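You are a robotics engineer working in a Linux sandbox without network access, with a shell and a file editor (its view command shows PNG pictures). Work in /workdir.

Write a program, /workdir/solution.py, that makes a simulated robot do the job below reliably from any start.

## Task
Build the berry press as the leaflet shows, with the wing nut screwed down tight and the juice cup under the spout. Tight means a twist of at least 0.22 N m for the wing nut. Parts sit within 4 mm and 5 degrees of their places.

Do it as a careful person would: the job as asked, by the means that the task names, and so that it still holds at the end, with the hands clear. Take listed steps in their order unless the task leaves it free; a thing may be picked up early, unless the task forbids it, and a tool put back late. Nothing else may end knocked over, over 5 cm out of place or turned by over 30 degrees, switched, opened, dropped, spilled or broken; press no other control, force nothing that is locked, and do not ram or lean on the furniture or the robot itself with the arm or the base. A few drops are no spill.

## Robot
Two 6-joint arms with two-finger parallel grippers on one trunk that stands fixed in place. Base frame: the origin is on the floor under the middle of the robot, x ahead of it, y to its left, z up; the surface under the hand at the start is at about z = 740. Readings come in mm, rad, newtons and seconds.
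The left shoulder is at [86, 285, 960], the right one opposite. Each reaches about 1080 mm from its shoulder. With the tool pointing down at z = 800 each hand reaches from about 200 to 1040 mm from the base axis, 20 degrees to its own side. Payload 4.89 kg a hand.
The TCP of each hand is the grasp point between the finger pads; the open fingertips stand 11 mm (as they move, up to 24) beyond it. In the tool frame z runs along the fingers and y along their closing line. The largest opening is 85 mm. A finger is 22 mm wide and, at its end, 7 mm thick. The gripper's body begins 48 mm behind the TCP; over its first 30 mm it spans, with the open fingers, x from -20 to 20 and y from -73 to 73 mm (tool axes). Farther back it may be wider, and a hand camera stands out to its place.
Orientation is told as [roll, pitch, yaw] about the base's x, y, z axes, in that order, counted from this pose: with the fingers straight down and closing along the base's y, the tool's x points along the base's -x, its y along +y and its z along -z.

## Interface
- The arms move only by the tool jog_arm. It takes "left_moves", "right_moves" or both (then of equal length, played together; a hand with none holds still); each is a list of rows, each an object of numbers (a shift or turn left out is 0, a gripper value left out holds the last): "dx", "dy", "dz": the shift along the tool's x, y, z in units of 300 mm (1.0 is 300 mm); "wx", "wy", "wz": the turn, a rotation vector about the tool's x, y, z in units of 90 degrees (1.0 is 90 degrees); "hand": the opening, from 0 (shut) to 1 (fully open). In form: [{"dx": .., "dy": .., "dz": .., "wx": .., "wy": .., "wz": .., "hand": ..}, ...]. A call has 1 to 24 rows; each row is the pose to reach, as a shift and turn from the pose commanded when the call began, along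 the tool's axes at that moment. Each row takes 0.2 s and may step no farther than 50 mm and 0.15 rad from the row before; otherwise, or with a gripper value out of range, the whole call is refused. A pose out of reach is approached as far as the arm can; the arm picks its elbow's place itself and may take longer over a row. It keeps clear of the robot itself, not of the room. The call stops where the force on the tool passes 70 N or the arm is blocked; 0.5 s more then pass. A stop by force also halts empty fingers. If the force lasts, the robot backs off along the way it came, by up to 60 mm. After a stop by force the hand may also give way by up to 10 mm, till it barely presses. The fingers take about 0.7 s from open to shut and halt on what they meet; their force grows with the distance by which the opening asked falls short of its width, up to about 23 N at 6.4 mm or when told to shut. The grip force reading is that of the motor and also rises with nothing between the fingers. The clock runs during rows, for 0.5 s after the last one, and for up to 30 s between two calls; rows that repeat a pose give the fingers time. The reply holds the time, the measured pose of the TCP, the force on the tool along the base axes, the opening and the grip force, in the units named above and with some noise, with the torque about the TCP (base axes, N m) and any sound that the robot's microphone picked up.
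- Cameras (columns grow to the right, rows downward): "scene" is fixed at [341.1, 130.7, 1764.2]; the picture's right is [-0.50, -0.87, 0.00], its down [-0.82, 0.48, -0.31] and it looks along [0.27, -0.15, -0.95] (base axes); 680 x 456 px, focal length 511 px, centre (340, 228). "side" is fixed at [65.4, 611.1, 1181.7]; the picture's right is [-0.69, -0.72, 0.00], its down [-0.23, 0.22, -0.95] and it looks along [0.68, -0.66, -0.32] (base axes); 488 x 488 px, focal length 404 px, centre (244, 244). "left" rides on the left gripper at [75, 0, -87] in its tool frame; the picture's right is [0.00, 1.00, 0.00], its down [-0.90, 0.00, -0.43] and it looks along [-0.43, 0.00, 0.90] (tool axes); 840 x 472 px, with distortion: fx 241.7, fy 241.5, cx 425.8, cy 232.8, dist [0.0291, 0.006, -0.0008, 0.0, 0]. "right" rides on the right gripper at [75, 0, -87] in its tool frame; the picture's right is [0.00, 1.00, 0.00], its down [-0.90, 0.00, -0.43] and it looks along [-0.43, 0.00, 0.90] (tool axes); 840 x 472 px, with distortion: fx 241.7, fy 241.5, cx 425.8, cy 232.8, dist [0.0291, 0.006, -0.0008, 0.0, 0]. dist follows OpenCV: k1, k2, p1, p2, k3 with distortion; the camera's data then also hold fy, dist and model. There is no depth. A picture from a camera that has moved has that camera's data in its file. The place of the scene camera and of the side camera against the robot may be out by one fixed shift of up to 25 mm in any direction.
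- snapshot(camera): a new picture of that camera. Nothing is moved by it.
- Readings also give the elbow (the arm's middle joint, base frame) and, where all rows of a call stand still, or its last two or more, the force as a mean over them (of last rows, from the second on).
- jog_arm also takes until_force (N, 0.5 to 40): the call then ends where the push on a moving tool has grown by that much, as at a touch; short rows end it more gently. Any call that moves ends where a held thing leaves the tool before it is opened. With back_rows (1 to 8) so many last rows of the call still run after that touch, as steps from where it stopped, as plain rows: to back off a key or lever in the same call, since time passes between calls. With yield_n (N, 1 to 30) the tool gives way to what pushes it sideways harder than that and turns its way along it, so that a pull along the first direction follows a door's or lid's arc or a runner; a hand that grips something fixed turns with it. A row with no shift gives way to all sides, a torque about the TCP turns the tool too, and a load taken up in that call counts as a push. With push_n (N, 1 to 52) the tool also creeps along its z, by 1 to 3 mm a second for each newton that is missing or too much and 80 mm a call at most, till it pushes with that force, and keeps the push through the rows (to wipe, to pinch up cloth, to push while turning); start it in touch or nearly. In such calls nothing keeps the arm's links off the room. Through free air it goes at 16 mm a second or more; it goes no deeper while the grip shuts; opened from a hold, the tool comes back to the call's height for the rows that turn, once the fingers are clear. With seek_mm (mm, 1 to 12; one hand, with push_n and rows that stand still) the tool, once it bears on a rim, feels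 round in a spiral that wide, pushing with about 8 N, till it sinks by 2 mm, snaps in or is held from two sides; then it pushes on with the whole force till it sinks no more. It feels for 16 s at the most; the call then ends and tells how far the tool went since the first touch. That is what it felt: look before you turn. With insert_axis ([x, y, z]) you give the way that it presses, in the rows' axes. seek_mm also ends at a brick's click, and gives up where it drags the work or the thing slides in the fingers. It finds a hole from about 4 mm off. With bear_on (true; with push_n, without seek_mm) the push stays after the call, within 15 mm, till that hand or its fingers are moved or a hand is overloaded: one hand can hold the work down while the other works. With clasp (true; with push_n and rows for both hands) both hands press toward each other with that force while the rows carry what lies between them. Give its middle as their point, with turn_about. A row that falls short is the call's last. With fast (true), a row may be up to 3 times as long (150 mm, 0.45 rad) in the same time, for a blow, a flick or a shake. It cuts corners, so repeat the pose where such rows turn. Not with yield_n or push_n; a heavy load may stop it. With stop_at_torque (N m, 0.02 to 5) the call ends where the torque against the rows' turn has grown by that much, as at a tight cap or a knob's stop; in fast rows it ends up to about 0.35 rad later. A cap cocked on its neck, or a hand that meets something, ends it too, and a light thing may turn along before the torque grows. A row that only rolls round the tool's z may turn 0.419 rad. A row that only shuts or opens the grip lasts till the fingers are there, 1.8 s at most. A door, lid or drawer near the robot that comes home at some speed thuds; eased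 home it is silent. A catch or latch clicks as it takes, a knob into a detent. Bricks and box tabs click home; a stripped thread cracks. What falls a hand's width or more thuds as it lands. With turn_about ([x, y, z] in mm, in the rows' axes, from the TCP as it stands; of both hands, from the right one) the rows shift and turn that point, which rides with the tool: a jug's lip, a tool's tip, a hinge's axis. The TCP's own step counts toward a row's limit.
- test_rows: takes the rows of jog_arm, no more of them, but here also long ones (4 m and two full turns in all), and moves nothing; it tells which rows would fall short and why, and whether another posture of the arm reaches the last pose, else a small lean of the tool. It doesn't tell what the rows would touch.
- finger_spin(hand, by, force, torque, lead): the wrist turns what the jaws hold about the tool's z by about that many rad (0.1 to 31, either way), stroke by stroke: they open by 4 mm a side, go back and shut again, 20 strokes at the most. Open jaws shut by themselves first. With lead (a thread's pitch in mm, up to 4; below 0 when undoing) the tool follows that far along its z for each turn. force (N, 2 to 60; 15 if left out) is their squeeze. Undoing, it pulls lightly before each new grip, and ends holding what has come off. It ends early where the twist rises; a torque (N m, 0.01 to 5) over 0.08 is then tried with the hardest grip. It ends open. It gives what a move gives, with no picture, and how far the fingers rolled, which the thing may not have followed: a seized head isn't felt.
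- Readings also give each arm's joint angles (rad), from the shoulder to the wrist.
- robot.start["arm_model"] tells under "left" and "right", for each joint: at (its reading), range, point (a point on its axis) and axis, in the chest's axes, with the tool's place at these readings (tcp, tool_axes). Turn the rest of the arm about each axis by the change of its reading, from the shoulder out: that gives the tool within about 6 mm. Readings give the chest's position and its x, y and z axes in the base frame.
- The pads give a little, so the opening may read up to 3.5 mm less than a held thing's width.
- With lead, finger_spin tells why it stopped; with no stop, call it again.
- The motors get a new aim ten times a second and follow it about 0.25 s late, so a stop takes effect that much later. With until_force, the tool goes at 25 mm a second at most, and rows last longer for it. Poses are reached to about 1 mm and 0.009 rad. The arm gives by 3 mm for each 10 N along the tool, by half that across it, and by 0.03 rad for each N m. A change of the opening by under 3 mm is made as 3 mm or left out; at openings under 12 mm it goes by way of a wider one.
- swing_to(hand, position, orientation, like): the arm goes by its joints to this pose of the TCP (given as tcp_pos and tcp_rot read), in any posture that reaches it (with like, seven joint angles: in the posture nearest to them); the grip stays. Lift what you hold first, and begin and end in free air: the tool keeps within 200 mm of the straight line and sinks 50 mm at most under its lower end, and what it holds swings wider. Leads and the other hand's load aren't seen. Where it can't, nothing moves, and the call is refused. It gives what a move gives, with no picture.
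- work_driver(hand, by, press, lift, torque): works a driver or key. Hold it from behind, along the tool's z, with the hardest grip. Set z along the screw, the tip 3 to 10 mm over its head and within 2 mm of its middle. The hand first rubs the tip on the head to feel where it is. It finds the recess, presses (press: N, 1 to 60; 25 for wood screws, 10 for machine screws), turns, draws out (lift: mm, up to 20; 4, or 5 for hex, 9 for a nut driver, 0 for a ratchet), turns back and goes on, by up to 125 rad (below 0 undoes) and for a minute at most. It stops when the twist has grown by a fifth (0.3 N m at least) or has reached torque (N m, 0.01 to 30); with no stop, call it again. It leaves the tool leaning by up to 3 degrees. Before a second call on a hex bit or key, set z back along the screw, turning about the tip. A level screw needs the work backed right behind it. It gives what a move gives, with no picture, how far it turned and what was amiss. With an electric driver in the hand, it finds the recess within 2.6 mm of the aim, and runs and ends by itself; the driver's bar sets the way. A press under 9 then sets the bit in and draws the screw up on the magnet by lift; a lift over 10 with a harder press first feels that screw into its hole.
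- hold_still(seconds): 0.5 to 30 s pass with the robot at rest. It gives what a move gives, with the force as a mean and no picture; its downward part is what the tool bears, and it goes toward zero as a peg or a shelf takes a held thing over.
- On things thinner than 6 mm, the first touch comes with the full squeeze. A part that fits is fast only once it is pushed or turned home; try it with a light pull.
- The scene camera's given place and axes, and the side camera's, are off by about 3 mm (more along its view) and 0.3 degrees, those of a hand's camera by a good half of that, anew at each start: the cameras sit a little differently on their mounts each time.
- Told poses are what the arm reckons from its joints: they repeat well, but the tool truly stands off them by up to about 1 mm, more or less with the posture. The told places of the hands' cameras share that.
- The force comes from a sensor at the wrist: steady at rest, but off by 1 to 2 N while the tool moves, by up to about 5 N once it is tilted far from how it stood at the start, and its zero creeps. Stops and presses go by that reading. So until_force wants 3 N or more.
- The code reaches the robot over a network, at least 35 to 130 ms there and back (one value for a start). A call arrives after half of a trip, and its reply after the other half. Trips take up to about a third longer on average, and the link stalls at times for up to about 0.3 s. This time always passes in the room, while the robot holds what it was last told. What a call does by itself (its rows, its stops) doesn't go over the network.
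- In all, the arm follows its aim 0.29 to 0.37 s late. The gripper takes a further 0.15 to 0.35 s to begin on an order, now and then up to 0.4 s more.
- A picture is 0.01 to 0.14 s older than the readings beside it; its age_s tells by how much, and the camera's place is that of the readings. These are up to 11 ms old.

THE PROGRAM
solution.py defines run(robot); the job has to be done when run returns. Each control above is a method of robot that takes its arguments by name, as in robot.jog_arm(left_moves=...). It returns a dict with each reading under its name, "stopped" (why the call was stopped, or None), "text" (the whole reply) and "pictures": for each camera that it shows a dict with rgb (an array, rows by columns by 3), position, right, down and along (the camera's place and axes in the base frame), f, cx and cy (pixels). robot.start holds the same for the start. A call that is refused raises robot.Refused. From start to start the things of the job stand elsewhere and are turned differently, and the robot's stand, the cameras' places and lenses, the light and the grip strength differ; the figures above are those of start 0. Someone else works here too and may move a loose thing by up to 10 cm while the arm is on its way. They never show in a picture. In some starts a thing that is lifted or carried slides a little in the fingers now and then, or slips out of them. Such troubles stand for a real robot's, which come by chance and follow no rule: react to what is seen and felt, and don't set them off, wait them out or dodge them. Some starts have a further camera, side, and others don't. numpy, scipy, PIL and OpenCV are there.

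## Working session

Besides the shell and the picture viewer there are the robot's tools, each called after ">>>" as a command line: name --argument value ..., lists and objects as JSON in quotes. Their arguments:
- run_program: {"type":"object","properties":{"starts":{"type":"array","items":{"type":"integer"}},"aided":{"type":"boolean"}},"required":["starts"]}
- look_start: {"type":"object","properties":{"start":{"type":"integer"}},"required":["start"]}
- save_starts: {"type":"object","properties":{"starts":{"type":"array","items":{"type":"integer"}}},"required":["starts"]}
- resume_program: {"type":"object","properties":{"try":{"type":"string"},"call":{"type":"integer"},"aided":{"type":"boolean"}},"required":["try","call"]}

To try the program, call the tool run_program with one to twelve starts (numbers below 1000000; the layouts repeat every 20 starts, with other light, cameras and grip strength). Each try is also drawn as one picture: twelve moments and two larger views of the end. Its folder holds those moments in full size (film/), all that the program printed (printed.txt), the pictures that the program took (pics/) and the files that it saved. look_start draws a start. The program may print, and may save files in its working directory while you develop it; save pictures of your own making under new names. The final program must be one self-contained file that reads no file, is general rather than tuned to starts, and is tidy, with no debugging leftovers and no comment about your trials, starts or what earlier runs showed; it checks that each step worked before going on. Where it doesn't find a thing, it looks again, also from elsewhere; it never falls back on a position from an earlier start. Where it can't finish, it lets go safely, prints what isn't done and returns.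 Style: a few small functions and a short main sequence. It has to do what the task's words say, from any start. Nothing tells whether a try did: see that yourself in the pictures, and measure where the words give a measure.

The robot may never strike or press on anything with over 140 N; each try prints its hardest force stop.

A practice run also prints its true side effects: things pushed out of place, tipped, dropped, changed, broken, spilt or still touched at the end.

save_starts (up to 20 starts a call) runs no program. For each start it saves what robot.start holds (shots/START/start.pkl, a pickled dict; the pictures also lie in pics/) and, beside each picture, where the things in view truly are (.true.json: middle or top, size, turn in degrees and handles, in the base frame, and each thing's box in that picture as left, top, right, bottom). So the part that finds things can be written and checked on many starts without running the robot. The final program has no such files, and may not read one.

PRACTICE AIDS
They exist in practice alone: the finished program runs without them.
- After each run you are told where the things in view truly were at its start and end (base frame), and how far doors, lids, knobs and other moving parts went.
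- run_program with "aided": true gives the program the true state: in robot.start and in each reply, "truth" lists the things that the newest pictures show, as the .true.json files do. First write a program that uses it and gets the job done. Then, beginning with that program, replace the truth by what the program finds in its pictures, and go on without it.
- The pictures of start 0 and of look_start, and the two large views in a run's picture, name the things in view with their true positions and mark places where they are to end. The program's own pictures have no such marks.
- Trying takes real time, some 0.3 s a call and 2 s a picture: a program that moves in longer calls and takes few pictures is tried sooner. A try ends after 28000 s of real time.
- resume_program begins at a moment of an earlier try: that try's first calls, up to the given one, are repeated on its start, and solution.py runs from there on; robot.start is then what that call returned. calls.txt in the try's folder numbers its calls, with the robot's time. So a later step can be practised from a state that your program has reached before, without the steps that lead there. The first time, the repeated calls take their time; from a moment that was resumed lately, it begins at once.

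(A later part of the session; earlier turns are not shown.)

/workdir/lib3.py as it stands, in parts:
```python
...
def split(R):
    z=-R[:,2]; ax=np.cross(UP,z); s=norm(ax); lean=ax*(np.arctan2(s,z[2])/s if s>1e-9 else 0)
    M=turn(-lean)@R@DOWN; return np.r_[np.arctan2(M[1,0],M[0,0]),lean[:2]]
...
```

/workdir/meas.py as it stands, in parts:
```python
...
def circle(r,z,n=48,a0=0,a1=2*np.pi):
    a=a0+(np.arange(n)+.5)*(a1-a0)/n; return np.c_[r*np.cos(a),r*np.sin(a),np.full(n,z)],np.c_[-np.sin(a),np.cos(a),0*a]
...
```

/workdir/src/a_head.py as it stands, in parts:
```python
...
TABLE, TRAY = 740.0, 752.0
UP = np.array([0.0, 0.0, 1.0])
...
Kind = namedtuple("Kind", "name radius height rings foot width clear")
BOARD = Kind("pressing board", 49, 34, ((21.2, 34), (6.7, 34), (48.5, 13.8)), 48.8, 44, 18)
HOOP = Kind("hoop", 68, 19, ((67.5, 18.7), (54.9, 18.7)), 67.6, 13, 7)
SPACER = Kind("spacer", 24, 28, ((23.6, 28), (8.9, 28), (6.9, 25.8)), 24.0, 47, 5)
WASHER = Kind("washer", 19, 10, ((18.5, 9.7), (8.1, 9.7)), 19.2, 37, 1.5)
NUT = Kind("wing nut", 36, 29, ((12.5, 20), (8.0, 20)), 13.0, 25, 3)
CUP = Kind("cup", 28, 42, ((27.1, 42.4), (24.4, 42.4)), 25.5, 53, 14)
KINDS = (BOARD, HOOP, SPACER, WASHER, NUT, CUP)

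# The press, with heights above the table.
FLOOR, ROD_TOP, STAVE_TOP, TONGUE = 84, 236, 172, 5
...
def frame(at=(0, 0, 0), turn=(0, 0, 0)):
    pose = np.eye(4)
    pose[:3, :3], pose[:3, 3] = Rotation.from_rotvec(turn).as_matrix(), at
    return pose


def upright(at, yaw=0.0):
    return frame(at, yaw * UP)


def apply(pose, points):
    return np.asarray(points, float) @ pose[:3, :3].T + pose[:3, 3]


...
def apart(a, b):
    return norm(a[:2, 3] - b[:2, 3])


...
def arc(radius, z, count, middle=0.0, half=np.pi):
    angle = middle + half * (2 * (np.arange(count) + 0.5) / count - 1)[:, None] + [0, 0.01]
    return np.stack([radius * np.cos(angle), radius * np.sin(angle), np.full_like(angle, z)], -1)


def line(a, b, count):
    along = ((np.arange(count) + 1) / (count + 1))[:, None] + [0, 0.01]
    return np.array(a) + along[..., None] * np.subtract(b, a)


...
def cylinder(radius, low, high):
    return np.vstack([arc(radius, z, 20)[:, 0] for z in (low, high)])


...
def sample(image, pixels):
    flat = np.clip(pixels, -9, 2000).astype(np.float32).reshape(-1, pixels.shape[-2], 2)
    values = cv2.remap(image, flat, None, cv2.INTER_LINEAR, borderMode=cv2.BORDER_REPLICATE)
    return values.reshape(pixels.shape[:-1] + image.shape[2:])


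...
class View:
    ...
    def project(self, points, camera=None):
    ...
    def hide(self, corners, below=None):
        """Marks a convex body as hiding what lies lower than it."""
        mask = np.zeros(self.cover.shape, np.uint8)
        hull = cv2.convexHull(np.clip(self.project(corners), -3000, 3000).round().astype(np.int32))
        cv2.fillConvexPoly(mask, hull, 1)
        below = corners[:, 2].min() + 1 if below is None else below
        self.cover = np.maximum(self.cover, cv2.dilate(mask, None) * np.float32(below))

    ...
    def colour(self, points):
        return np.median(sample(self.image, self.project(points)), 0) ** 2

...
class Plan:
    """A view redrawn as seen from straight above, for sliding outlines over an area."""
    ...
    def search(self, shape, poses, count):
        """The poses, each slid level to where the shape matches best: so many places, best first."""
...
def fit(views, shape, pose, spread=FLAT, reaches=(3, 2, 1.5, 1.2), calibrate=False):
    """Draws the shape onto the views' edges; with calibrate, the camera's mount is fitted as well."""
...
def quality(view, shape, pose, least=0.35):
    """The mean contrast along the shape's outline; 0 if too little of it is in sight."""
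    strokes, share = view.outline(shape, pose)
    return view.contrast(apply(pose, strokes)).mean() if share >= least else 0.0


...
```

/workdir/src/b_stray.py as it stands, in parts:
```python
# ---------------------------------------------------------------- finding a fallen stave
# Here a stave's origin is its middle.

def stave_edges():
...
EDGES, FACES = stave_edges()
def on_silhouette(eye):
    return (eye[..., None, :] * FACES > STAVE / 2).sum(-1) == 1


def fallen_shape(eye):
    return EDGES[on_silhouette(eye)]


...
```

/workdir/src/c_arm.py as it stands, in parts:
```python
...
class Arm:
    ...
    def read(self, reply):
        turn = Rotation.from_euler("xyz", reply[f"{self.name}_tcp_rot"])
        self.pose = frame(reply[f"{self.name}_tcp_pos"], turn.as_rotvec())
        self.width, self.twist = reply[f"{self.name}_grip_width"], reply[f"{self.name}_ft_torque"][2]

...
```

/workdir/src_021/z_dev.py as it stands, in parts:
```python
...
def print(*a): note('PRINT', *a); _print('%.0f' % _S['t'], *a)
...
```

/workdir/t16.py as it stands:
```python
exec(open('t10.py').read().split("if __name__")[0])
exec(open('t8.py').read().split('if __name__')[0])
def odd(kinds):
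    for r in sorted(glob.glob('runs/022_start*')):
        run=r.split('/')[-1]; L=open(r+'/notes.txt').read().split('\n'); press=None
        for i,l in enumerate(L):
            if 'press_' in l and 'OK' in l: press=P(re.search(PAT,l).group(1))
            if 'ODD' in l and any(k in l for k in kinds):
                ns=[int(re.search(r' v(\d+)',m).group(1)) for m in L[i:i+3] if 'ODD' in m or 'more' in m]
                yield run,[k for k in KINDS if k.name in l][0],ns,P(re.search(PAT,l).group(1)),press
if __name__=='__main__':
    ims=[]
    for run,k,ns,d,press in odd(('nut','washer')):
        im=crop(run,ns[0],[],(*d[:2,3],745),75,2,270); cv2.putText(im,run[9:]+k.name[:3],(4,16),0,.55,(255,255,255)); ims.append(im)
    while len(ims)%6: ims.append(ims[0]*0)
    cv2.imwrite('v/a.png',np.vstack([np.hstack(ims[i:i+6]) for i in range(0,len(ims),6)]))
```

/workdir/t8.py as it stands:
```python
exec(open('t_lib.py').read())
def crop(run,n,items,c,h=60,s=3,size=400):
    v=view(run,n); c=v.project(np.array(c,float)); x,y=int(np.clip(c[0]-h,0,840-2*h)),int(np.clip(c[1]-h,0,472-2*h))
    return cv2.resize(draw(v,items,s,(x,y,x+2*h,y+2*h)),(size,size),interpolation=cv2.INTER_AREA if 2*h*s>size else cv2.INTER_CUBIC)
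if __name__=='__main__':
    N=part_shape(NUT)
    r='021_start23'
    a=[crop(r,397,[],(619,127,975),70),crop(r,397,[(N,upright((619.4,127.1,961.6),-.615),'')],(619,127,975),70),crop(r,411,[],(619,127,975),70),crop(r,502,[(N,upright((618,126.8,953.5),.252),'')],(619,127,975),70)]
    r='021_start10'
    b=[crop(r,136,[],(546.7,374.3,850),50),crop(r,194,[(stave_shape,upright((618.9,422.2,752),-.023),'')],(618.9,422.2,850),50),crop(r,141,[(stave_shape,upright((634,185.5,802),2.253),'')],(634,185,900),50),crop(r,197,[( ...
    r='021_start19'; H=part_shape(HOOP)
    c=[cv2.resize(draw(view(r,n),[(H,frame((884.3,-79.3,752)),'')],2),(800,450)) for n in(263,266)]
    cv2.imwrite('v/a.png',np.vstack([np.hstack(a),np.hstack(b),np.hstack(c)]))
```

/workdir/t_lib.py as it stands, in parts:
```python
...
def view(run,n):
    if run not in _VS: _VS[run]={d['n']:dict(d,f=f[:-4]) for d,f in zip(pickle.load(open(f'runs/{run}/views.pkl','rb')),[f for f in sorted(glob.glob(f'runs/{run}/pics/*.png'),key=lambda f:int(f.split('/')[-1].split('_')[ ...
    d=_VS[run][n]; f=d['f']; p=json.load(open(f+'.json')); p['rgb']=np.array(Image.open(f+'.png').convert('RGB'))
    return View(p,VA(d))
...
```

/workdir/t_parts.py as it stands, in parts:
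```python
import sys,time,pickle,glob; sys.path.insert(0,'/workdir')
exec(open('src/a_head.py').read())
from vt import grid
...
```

View /workdir/v/a.png

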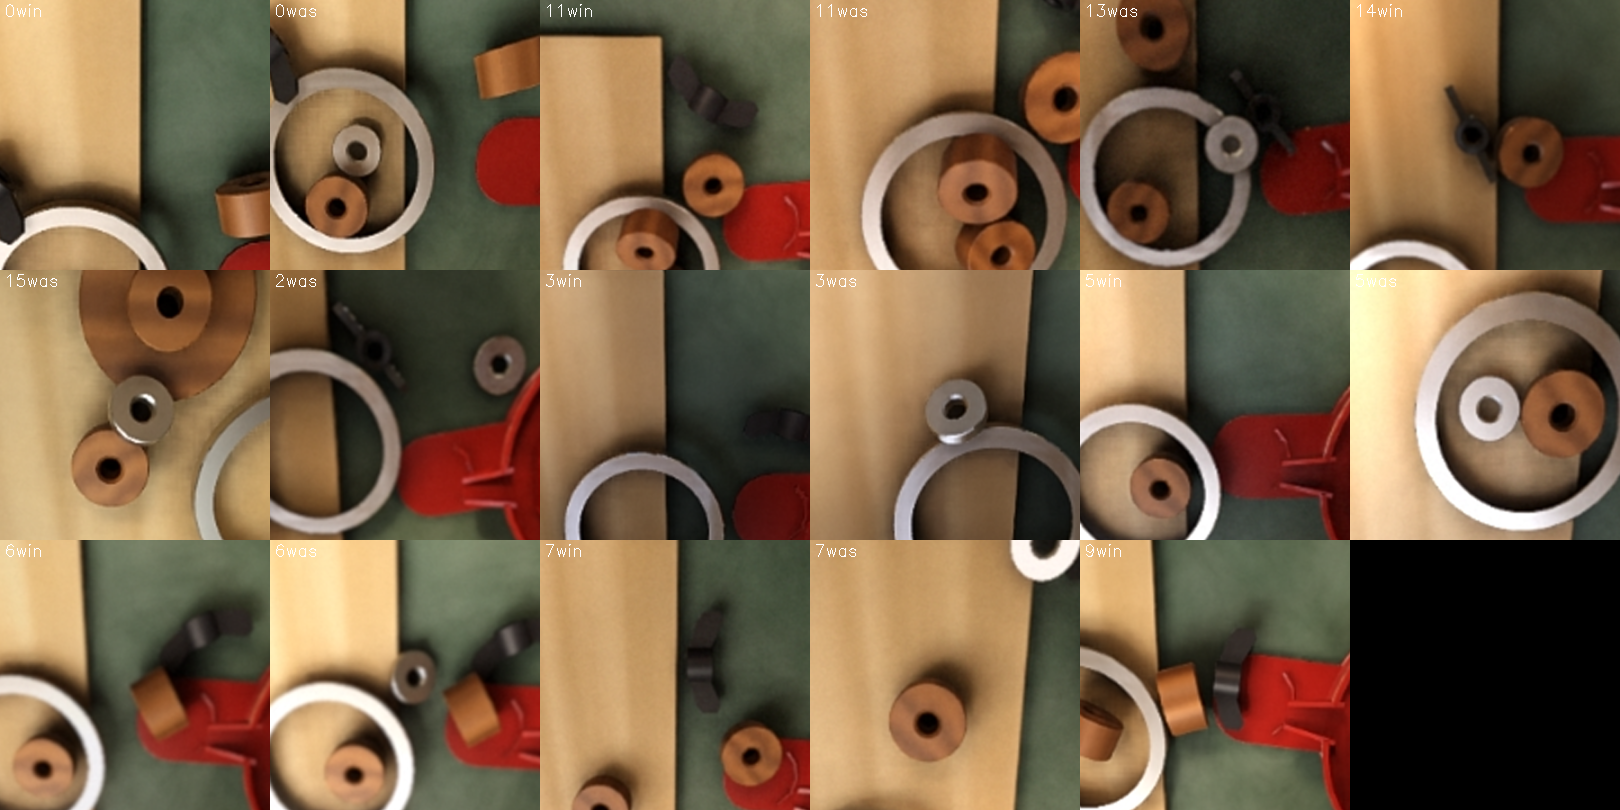

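```bash
cd /workdir && cat > t17.py <<'E'
exec(open('t16.py').read().split("if __name__=='__main__':\n    ims")[0])
ims=[]
for run,k,ns,d,press in odd(('cup',)):
    for n in ns[:3]:
        im=crop(run,n,[],(*d[:2,3],760),70,2,250); cv2.putText(im,run[9:]+k.name[:3],(4,16),0,.55,(255,255,255)); ims.append(im)
while len(ims)%6: ims.append(ims[0]*0)
cv2.imwrite('v/a.png',np.vstack([np.hstack(ims[i:i+6]) for i in range(0,len(ims),6)]))
E
python3 t17.py; grep -n "slipped\|!" runs/023_start106/notes.txt | tail; grep -A12 "> achieve.*set_cup\|> achieve   *$" runs/023_start106/notes.txt | tail -30 | cut -c1-200
```

```text
69: 145  241.7   ! left [706.7, 148.2, 941.4] F [-0.4, -0.4, 1.2] w 10.0 stopped in row 6 (left hand): the force on the tool changed by as much
88: 182  305.5   ! left [696.7, 118.0, 939.7] F [-0.2, 0.1, -0.5] w 10.0 stopped in row 7 (left hand): the force on the tool changed by as much
116: 229  388.1   ! left [618.7, 104.2, 941.0] F [-0.7, 0.2, 1.2] w 10.0 stopped in row 6 (left hand): the force on the tool changed by as much
127: 251  426.0   ! left [646.6, 93.6, 937.6] F [-0.7, 0.2, -0.3] w 10.0 stopped in row 7 (left hand): the force on the tool changed by as much
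141: 277  474.1   ! right [693.1, 106.3, 935.8] F [0.9, -0.2, 0.6] w 13.2 stopped in row 5 (right hand): the force on the tool changed by as muc
181: 350  604.6   ! right [651.1, 148.7, 941.1] F [1.6, 0.0, 1.1] w 46.7 stopped in row 16 (right hand): the force on the tool changed by as mu
208: 399  686.5   ! right [650.8, 148.5, 989.4] F [1.6, -0.2, 0.4] w 24.8 stopped in row 6 (right hand): the force on the tool changed by as muc
227: 478  846.4   ! left [651.1, 148.9, 981.0] F [0.1, 0.2, -0.3] w 24.8 stopped in row 4 (left hand): the torque grew by the amount asked; the
238: 505  888.8   ! right [561.7, -174.2, 843.5] F [1.7, -0.2, -0.2] w 0.0 stopped in row 8 (right hand): the held thing left the tool; the comma
239: 505  888.8   PRINT Trouble: the part slipped out of the fingers
  51   86.9   fit v51 press_ 0.92 OK [650.4 148.1 740.0 y-1.632 t0.000,0.000]
  51   86.9   load [-0.2 0.0 -38.4 y-0.522 t-0.004,0.010] [649.4 147.2 1006.5 y0.248 t-0.009,0.006] 
--
 402  689.4 > achieve   
 405  697.6   fit v405 press_ 0.86 OK [651.5 148.7 740.0 y-1.637 t0.000,0.000]
 410  709.7   release [651.0 148.4 979.7 y-2.007 t-0.005,0.000]
 418  723.9   release [651.0 148.0 979.9 y-2.009 t0.000,0.000]
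 424  735.2   release [650.9 148.6 978.2 y-2.005 t0.000,0.000]
 430  747.7   release [651.2 149.1 979.8 y-2.005 t-0.003,-0.001]
 437  760.8   release [651.2 149.4 979.5 y-2.009 t-0.002,0.001]
 442  771.2   release [651.0 148.8 978.4 y-2.004 t0.002,0.004]
 447  782.3   release [651.0 148.4 979.6 y-2.007 t-0.001,-0.002]
 452  792.7   release [650.9 149.1 978.7 y-2.004 t0.001,0.002]
 458  805.9   release [651.3 149.2 979.8 y-2.007 t-0.001,0.003]
 464  817.7   release [651.2 149.0 978.2 y-2.005 t0.001,0.002]
 469  828.4   release [651.0 148.6 979.4 y-2.002 t0.002,-0.003]
--
 489  859.1 > achieve   
 492  865.4   parts v492 cup[485.6 -302.0 751.0 y0.000 t0.388,0.016] 0.90
 496  871.1   parts v496 cup[486.7 -301.0 752.0 y-0.000 t0.418,-0.025] 0.90
 499  876.2   again (v496 v499) [486.8 -300.3 750.3 y-0.000 t0.469,-0.007] 0.81 
 502  881.6   again (v502) [487.3 -300.8 750.7 y-0.000 t0.454,-0.008] 0.87 
 503  884.0   take [483.3 -315.4 782.8 y-0.356 t0.382,-0.282] w 53.2 load [-6.5 -0.2 -35.4 y0.271 t0.004,0.278]
 505  888.8   ! right [561.7, -174.2, 843.5] F [1.7, -0.2, -0.2] w 0.0 stopped in row 8 (right hand): the held thing left the tool; the comma
 505  888.8   PRINT Trouble: the part slipped out of the fingers
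 509  895.1   fit v509 press_ 0.72 OK [650.6 149.0 740.0 y-1.636 t0.000,0.000]
 509  895.1   fit v509 shape 0.26 NO [637.3 5.3 745.0 y-1.638 t0.000,0.000]
 513  900.9   parts v513
 515  904.7   parts v515
 517  908.8   parts v517
```

View /workdir/v/a.png

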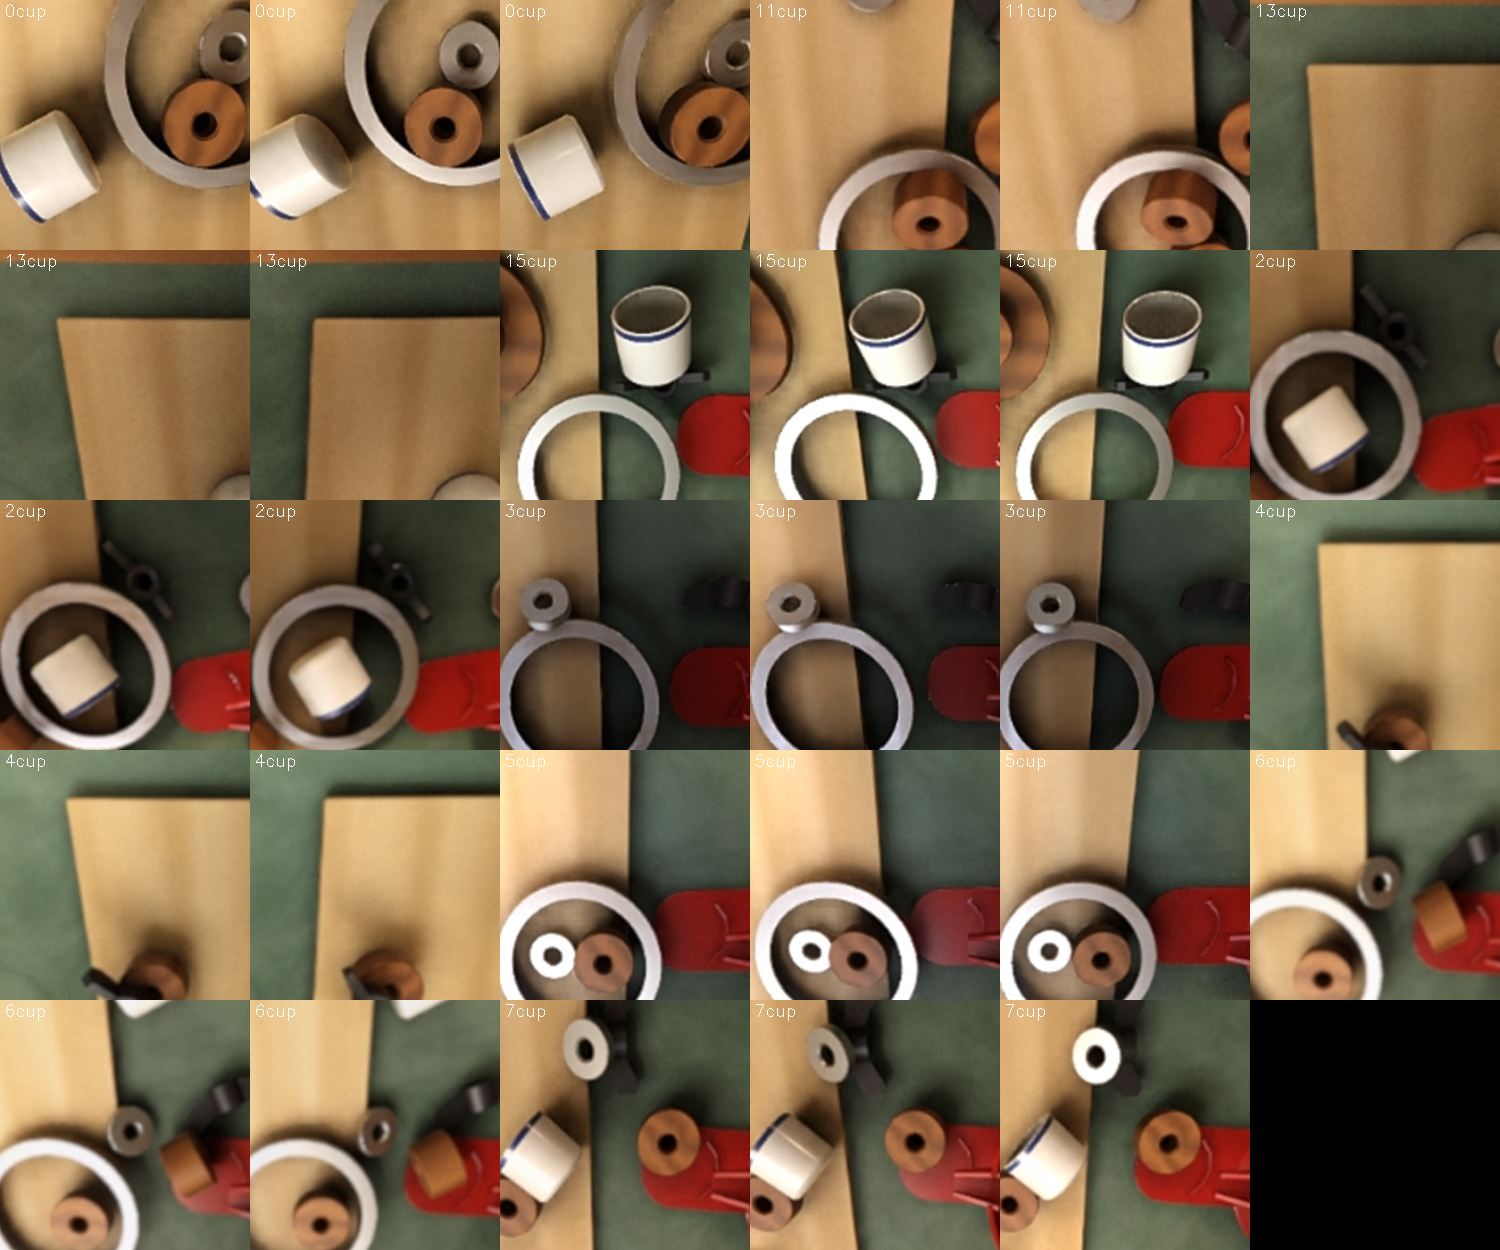

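```bash
cd /workdir && python3 - <<'E'
import re
s=open('src/b_stray.py').read()
s=s.replace('''# ---------------------------------------------------------------- finding a fallen stave
# Here a stave's origin is its middle.
''','''# ---------------------------------------------------------------- finding fallen parts
# A fallen part's origin is its middle.
''')
s=s.replace('''def fallen_shape(eye):
    return EDGES[on_silhouette(eye)]
''','''def fallen_shape(kind):
    """The shape of a part seen from any side."""
    if kind is PLANK:
        return lambda eye: EDGES[on_silhouette(eye)]
    (radius, top), (bore, _) = kind.rings[:2]
    wing = [(13, 0, 2), (30, 0, 7), (36, 0, 11), (36, 0, 24), (30, 0, 28), (13, 0, 18.5)]
    wing = np.vstack([line(a, b, int(norm(np.subtract(a, b)) / 4)) for a, b in zip(wing, wing[1:])])

    def shape(eye):
        x, y, z = eye + kind.height / 2 * UP
        way, half = np.arctan2(y, x), np.arccos(radius / max(np.hypot(x, y), radius))
        parts = [arc(kind.foot, 0, 18) if z < 0 else arc(kind.foot, 0, 10, way, half),
                 arc(radius, top, 18) if z > top else arc(radius, top, 10, way, half)]
        if kind is NUT:
            parts += [wing * (side, 1, 1) for side in (-1, 1)]
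        else:
            flank = line((kind.foot, 0, 0), (radius, 0, top), int(top / 3))
            parts += [apply(upright((0, 0, 0), way + side * half), flank) for side in (-1, 1)]
        if kind is CUP:
            parts.append(arc(radius, 36, 12, way, 0.8 * half))
        return np.vstack(parts) - kind.height / 2 * UP
    return shape
''')
s+='''

def lying(at, yaw):
    """A pose whose z axis lies level, headed along yaw, and whose y axis is level too."""
    return upright(at, yaw) @ frame(turn=(0, np.pi / 2, 0))


def lying_score(views, kind, pose):
    """How much the views look like a round part on its side, by outline and colour."""
    skin = apply(pose, np.vstack([arc(kind.foot, z, 5, np.pi, 0.7)[:, 0] for z in np.linspace(-0.3, 0.1, 3) * kind.height]))
    red, green, blue = np.mean([view.colour(skin) for view in views], 0)
    if kind is SPACER:
        wrong = not 1.25 * blue < red < 2.4 * green
    else:
        wrong = red > 1.6 * blue or (kind is NUT) != (green < 0.2)
    return np.mean([quality(view, fallen_shape(kind), pose, 0.5) for view in views]) - 0.3 * wrong


def find_lying(view, kind):
    """Likely poses of a round part on its side."""
    shape, poses = fallen_shape(kind), []
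    turns = [lying((0, 0, z + kind.foot), yaw) for z in (TABLE, TRAY) for yaw in np.arange(0, 2 * np.pi, np.pi / 14)]
    for x, y in product((-85, 55), (-170, 0, 170)):
        for guess in Plan(view, apply(view.tool, (x, y, 0)), (75, 90)).search(shape, turns, 2):
            poses.append(fit([view], shape, guess, (20, 20, 1, 0.05, 0.05, 0.3)))
    return poses
'''
open('src/b_stray.py','w').write(s)
s=open('src/a_head.py').read()
s=s.replace('''KINDS = (BOARD, HOOP, SPACER, WASHER, NUT, CUP)
''','''KINDS = (BOARD, HOOP, SPACER, WASHER, NUT, CUP)
PLANK = Kind("stave", 11, 110, (), 5, 10, 0)
''')
open('src/a_head.py','w').write(s)
E
cat > t18.py <<'E'
exec(open('t16.py').read().split("if __name__=='__main__':\n    ims")[0])
ims=[]
C=list(odd((sys.argv[1],)))[int(sys.argv[2]):int(sys.argv[3])]
for run,k,ns,d,press in C:
    vs=[view(run,n) for n in ns]; t0=time.time()
    F=find_lying(vs[0],k); S1=[lying_score(vs[:1],k,p) for p in F]
    G=[fit(vs,fallen_shape(k),p,(20,20,6,.1,.1,.3),(4,3,2,1.5,1.2)) for p in F]; S=[lying_score(vs,k,p) for p in G]
    o=np.argsort(S)[::-1]
    print(run[4:],'%.1fs'%(time.time()-t0),*['%.2f/%.2f(z%.0f t%.0f d%.0f)'%(S1[i],S[i],G[i][2,3]-k.foot,np.degrees(np.arccos(G[i][2,2])),apart(G[i],d)) for i in o[:3]],flush=True)
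    p=G[o[0]]; im=crop(run,ns[0],[(fallen_shape(k),p,'')],p[:3,3],45,4,300); cv2.putText(im,run[9:]+' %.2f'%S[o[0]],(4,16),0,.55,(255,255,255)); ims.append(im)
while len(ims)%5: ims.append(ims[0]*0)
cv2.imwrite(f'v/{sys.argv[1]}.png',np.vstack([np.hstack(ims[i:i+5]) for i in range(0,len(ims),5)]))
E
python3 t18.py cup 0 10 > o1.txt & python3 t18.py nut 0 10 > o2.txt; wait; cat o1.txt o2.txt; python3 -c "
import cv2,numpy as np
cv2.imwrite('v/a.png',np.vstack([cv2.imread('v/cup.png'),cv2.imread('v/nut.png')]))"
```

```text
start0 2.7s 0.62/0.78(z754 t92 d51) 0.78/0.78(z755 t92 d51) 0.10/0.07(z739 t90 d195)
start11 2.5s 0.15/0.15(z745 t95 d64) 0.04/0.04(z739 t92 d79) 0.03/-0.00(z736 t87 d76)
start13 2.7s 0.59/0.46(z754 t97 d125) 0.47/0.38(z741 t91 d130) 0.10/0.04(z727 t95 d23)
start15 2.9s 0.49/0.50(z731 t97 d78) 0.42/0.38(z742 t86 d27) 0.20/0.20(z732 t94 d102)
start2 2.9s 0.75/0.77(z756 t93 d52) 0.53/0.63(z755 t96 d53) 0.32/0.17(z748 t88 d143)
start3 2.8s 0.09/0.15(z732 t92 d303) 0.11/0.14(z721 t93 d170) 0.16/0.12(z747 t97 d96)
start4 2.9s 0.23/0.16(z734 t95 d265) 0.32/0.16(z738 t94 d66) 0.17/0.11(z751 t92 d275)
start5 2.8s 0.34/0.28(z720 t90 d274) 0.25/0.23(z750 t95 d179) 0.21/0.18(z735 t94 d173)
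start6 2.8s 0.68/0.76(z744 t93 d108) 0.49/0.42(z737 t91 d98) 0.35/0.27(z754 t96 d224)
start7 2.6s 0.61/0.69(z755 t92 d68) 0.40/0.41(z745 t86 d75) 0.24/0.18(z742 t88 d101)
start0 2.9s 0.31/0.16(z740 t88 d106) 0.27/0.07(z746 t91 d122) 0.04/-0.02(z739 t88 d240)
start11 2.8s 0.24/0.08(z756 t95 d266) 0.18/0.03(z756 t87 d264) 0.21/-0.02(z748 t90 d95)
start14 3.1s 0.19/0.16(z762 t93 d237) 0.23/0.12(z757 t89 d239) 0.12/0.05(z752 t86 d151)
start3 3.1s 0.27/0.12(z752 t87 d256) 0.15/0.05(z751 t90 d225) 0.14/0.04(z751 t92 d257)
start5 3.1s 0.24/0.13(z749 t81 d59) 0.20/0.10(z742 t89 d268) 0.19/0.00(z752 t93 d193)
start6 3.1s 0.19/0.11(z757 t88 d191) 0.21/0.07(z757 t93 d180) 0.11/0.07(z740 t97 d81)
start7 3.0s 0.09/0.03(z753 t91 d249) 0.02/0.01(z739 t87 d198) 0.08/-0.01(z733 t88 d198)
start9 3.1s 0.21/0.13(z758 t93 d207) 0.28/0.11(z746 t83 d44) 0.14/0.06(z752 t89 d264)
```

View /workdir/v/a.png

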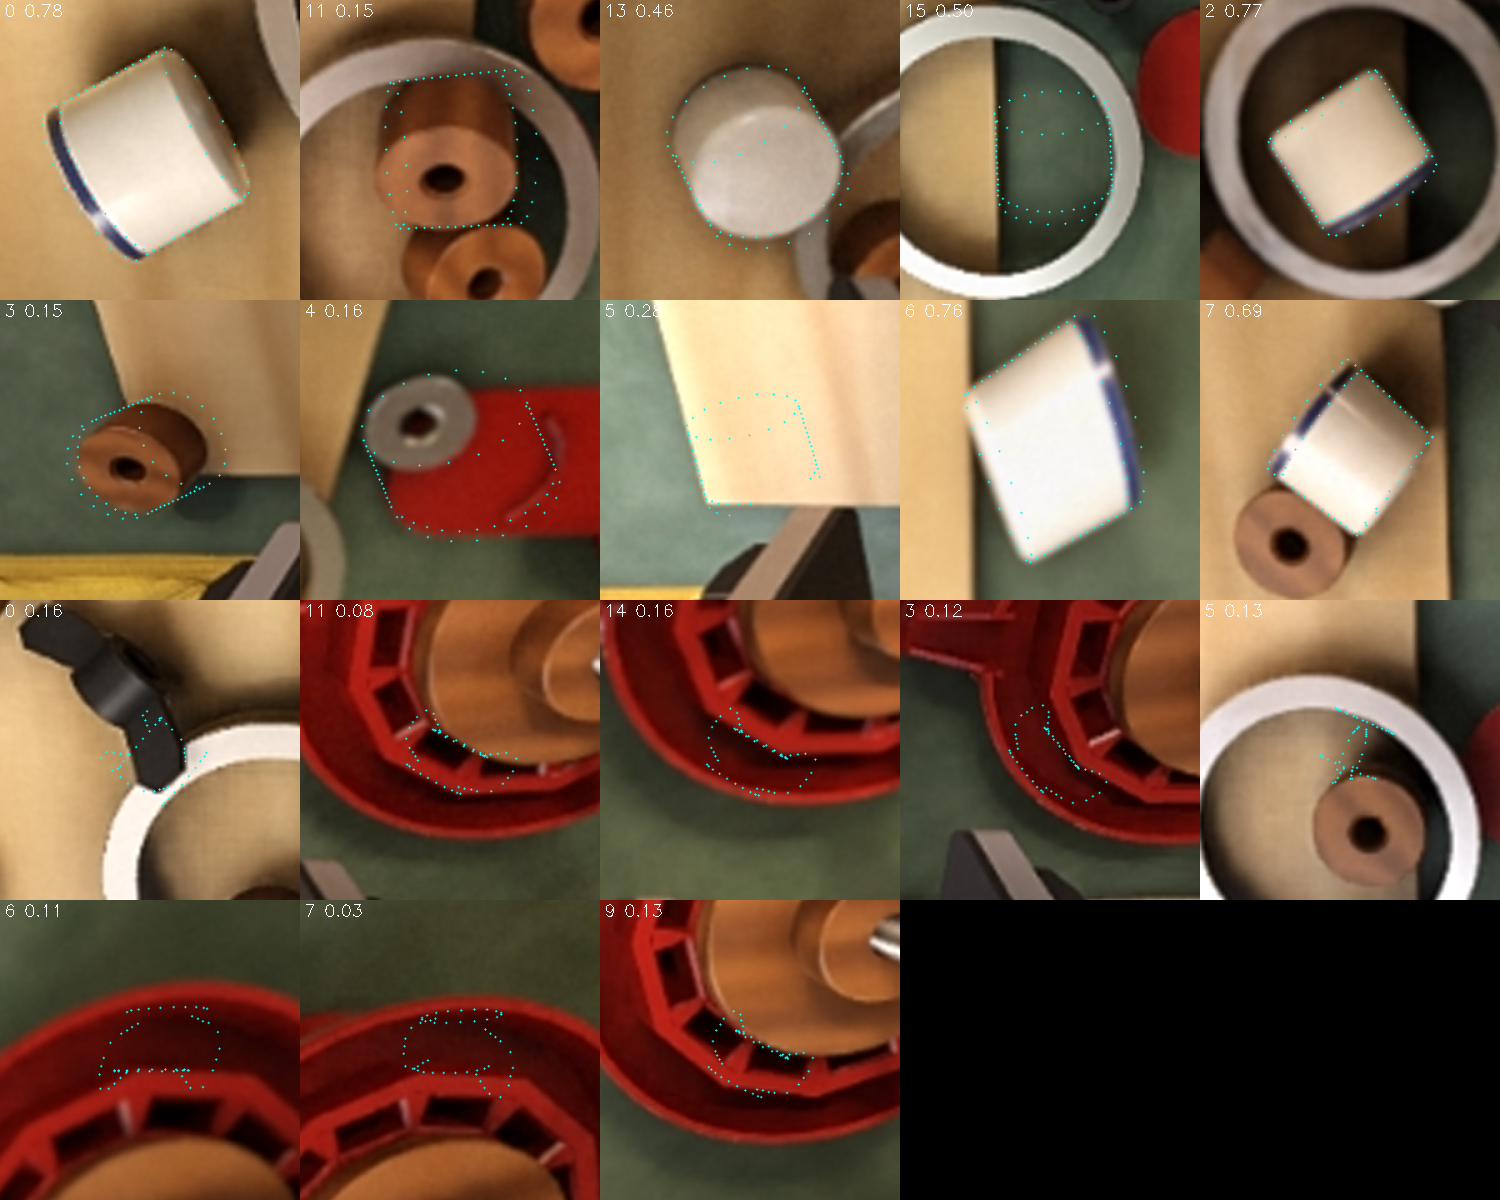

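```bash
cd /workdir && python3 - <<'E'
s=open('src/b_stray.py').read()
s=s.replace('''    """A pose whose z axis lies level, headed along yaw, and whose y axis is level too."""
    return upright(at, yaw) @ frame(turn=(0, np.pi / 2, 0))''','''    """A pose whose x and z axes lie level."""
    return upright(at, yaw) @ frame(turn=(np.pi / 2, 0, 0))''')
s=s.replace("arc(kind.foot, z, 5, np.pi, 0.7)","arc(kind.foot, z, 5, np.pi / 2, 0.7)")
s=s.replace("[(13, 0, 2), (30, 0, 7), (36, 0, 11), (36, 0, 24), (30, 0, 28), (13, 0, 18.5)]","[(13, 0, 1), (30, 0, 10), (36, 0, 24), (30, 0, 28), (13, 0, 18.5)]")
open('src/b_stray.py','w').write(s)
E
sed -i 's/vs=\[view(run,n) for n in ns\]; t0/vs=[view(run,n) for n in ns]; [v.hide(apply(press,cylinder(95,74,ROD_TOP)),9999) for v in vs]; t0/; s/p\[:3,3\],45,4,300/p[:3,3],40,6,400/; s/%5/%4/; s/i+5/i+4/; s/len(ims),5/len(ims),4/' t18.py
python3 t18.py nut 0 10 > o2.txt & python3 t18.py spacer 0 16 > o1.txt ; wait; cat o1.txt o2.txt
```

```text
start0 2.4s 0.71/0.57(z736 t89 d240) 0.54/0.45(z742 t88 d73) 0.53/0.44(z753 t87 d270)
start0 2.3s 0.86/0.84(z740 t90 d31) 0.55/0.47(z743 t86 d175) 0.42/0.45(z742 t98 d131)
start0 2.3s 0.85/0.82(z740 t90 d81) 0.85/0.82(z740 t90 d81) 0.56/0.49(z744 t89 d104)
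start0 2.2s 0.77/0.79(z740 t90 d16) 0.49/0.45(z742 t85 d160) 0.52/0.42(z748 t80 d180)
start0 2.3s 0.85/0.85(z751 t90 d138) 0.79/0.80(z739 t91 d70) 0.55/0.53(z745 t87 d138)
start11 2.4s 0.62/0.55(z747 t86 d173) 0.45/0.44(z754 t89 d226) 0.42/0.43(z745 t87 d70)
start11 2.4s 0.61/0.47(z755 t90 d139) 0.54/0.46(z750 t97 d186) 0.43/0.39(z747 t87 d268)
start11 2.3s 0.83/0.81(z741 t90 d14) 0.39/0.50(z754 t96 d80) 0.53/0.44(z737 t88 d122)
start13 2.3s 0.53/0.44(z749 t89 d118) 0.29/0.39(z729 t92 d73) 0.50/0.31(z743 t89 d60)
start13 2.5s 0.53/0.44(z738 t86 d114) 0.40/0.35(z749 t89 d239) 0.42/0.34(z743 t89 d228)
start13 2.5s 0.33/0.37(z754 t91 d11) 0.44/0.37(z750 t89 d46) 0.36/0.33(z743 t96 d45)
start14 3.0s 0.59/0.33(z735 t84 d181) 0.54/0.32(z739 t94 d178) 0.43/0.28(z748 t86 d151)
start14 2.8s 0.55/0.50(z735 t89 d98) 0.49/0.39(z759 t90 d255) 0.32/0.31(z732 t92 d119)
start15 2.6s 0.43/0.36(z736 t91 d171) 0.36/0.34(z724 t95 d161) 0.36/0.34(z725 t96 d161)
start15 2.8s 0.73/0.75(z741 t91 d148) 0.30/0.36(z725 t97 d155) 0.28/0.35(z741 t91 d147)
start15 2.6s 0.59/0.51(z751 t83 d109) 0.39/0.46(z738 t91 d65) 0.38/0.41(z734 t89 d112)
start0 2.0s 0.31/0.63(z753 t85 d101) 0.28/0.32(z753 t86 d101) 0.28/0.16(z750 t85 d111)
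start11 1.9s 0.32/0.27(z744 t100 d131) 0.29/0.27(z747 t100 d130) 0.33/0.23(z750 t88 d110)
start14 1.9s 0.31/0.28(z756 t95 d162) 0.28/0.26(z755 t86 d146) 0.34/0.24(z746 t88 d144)
start3 1.9s 0.48/0.47(z744 t88 d93) 0.43/0.38(z748 t86 d181) 0.41/0.31(z747 t92 d94)
start5 1.9s 0.55/0.59(z740 t92 d176) 0.61/0.49(z756 t93 d47) 0.34/0.34(z753 t85 d80)
start6 1.9s 0.36/0.31(z754 t86 d93) 0.28/0.30(z749 t101 d127) 0.22/0.27(z752 t83 d49)
start7 1.9s 0.19/0.38(z737 t75 d185) 0.18/0.07(z745 t90 d97) 0.09/0.05(z742 t89 d187)
start9 1.9s 0.36/0.38(z750 t84 d92) 0.32/0.35(z756 t86 d106) 0.31/0.34(z747 t87 d104)
```

View /workdir/v/nut.png

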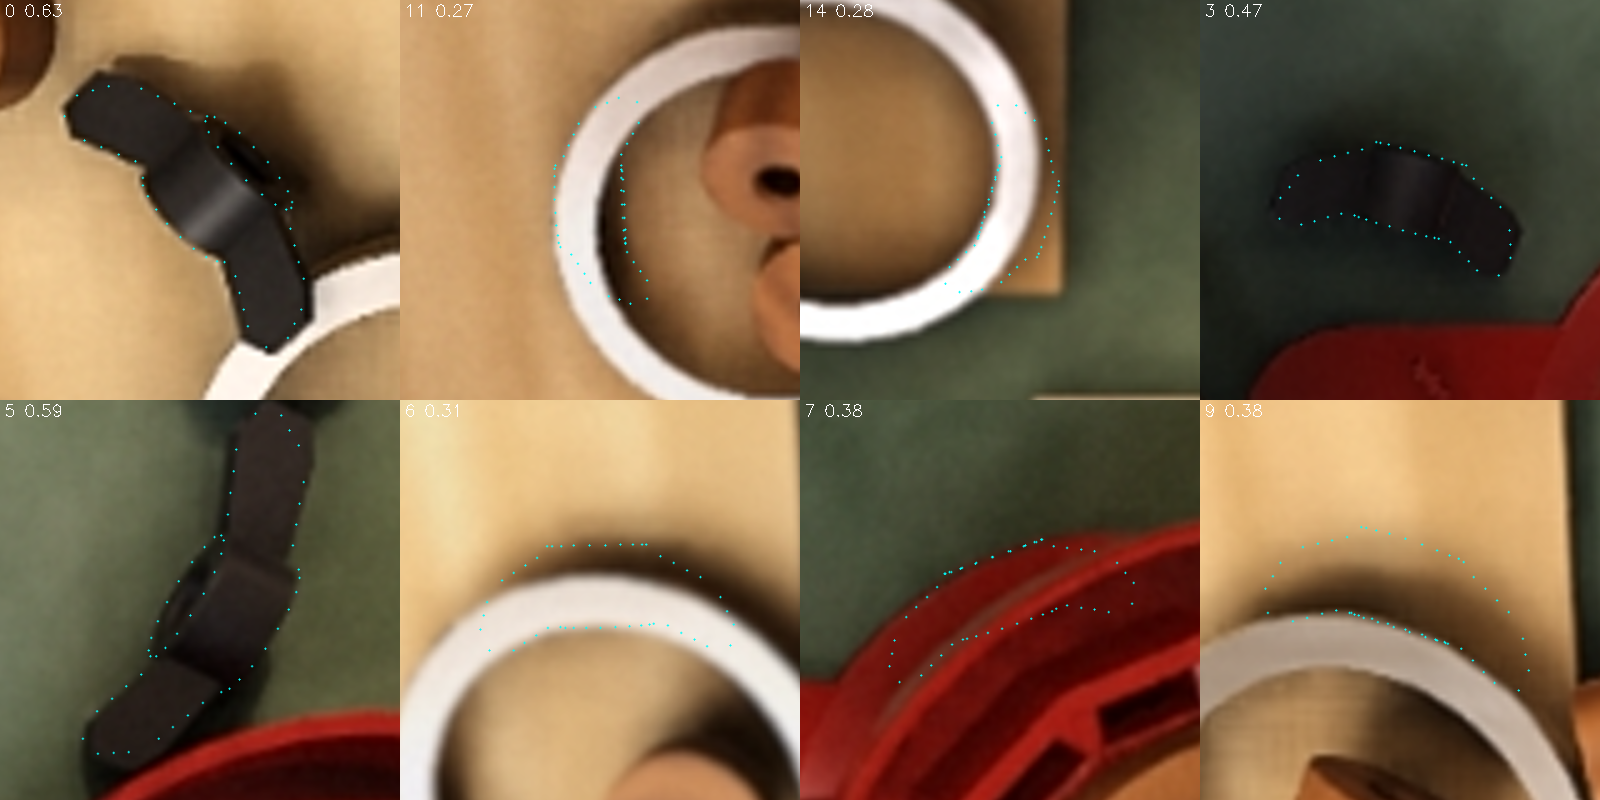

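```bash
cd /workdir && cat > t19.py <<'E'
exec(open('t16.py').read().split("if __name__=='__main__':\n    ims")[0])
ims=[]
for run,k,ns,d,press in odd(('nut',)):
    if run[9:] not in('0','3','5'): continue
    vs=[view(run,n) for n in ns]; [v.hide(apply(press,cylinder(95,74,ROD_TOP)),9999) for v in vs]
    G=[fit(vs,fallen_shape(k),p,(20,20,6,.2,.2,.3),(4,3,2,1.5,1.2)) for p in find_lying(vs[0],k)]; p=max(G,key=lambda p:lying_score(vs,k,p))
    print(p.round(2))
    for v in vs[:2]:
        x,z=np.meshgrid(np.arange(-45,45,.125),np.arange(35,-8,-.125)); im=sample(v.image,v.project(apply(p,np.dstack([x,0*x,z-14.5]))))
        im=((im/im.max())[...,::-1]*255).astype(np.uint8).copy()
        for a in range(-40,41,5):
            for b in range(0,31,5): cv2.circle(im,((a+45)*8,(35-b)*8),1+(a%10==0 and b%10==0),(255,255,0),-1)
        ims.append(im)
cv2.imwrite('v/a.png',np.vstack([np.hstack(ims[i:i+2]) for i in range(0,len(ims),2)]))
E
python3 t19.py
```

```text
[[ 7.6000e-01 -2.2000e-01  6.1000e-01  6.5512e+02]
 [ 6.2000e-01 -3.0000e-02 -7.8000e-01 -2.0165e+02]
 [ 1.9000e-01  9.7000e-01  1.1000e-01  7.6569e+02]
 [ 0.0000e+00  0.0000e+00  0.0000e+00  1.0000e+00]]
[[ 2.4000e-01 -6.0000e-02  9.7000e-01  5.4927e+02]
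 [ 9.7000e-01 -4.0000e-02 -2.4000e-01 -3.9800e+00]
 [ 5.0000e-02  1.0000e+00  5.0000e-02  7.5774e+02]
 [ 0.0000e+00  0.0000e+00  0.0000e+00  1.0000e+00]]
[[ 9.3000e-01  1.2000e-01 -3.5000e-01  4.7299e+02]
 [-3.4000e-01 -9.0000e-02 -9.4000e-01  8.0550e+01]
 [-1.4000e-01  9.9000e-01 -4.0000e-02  7.5295e+02]
 [ 0.0000e+00  0.0000e+00  0.0000e+00  1.0000e+00]]
```

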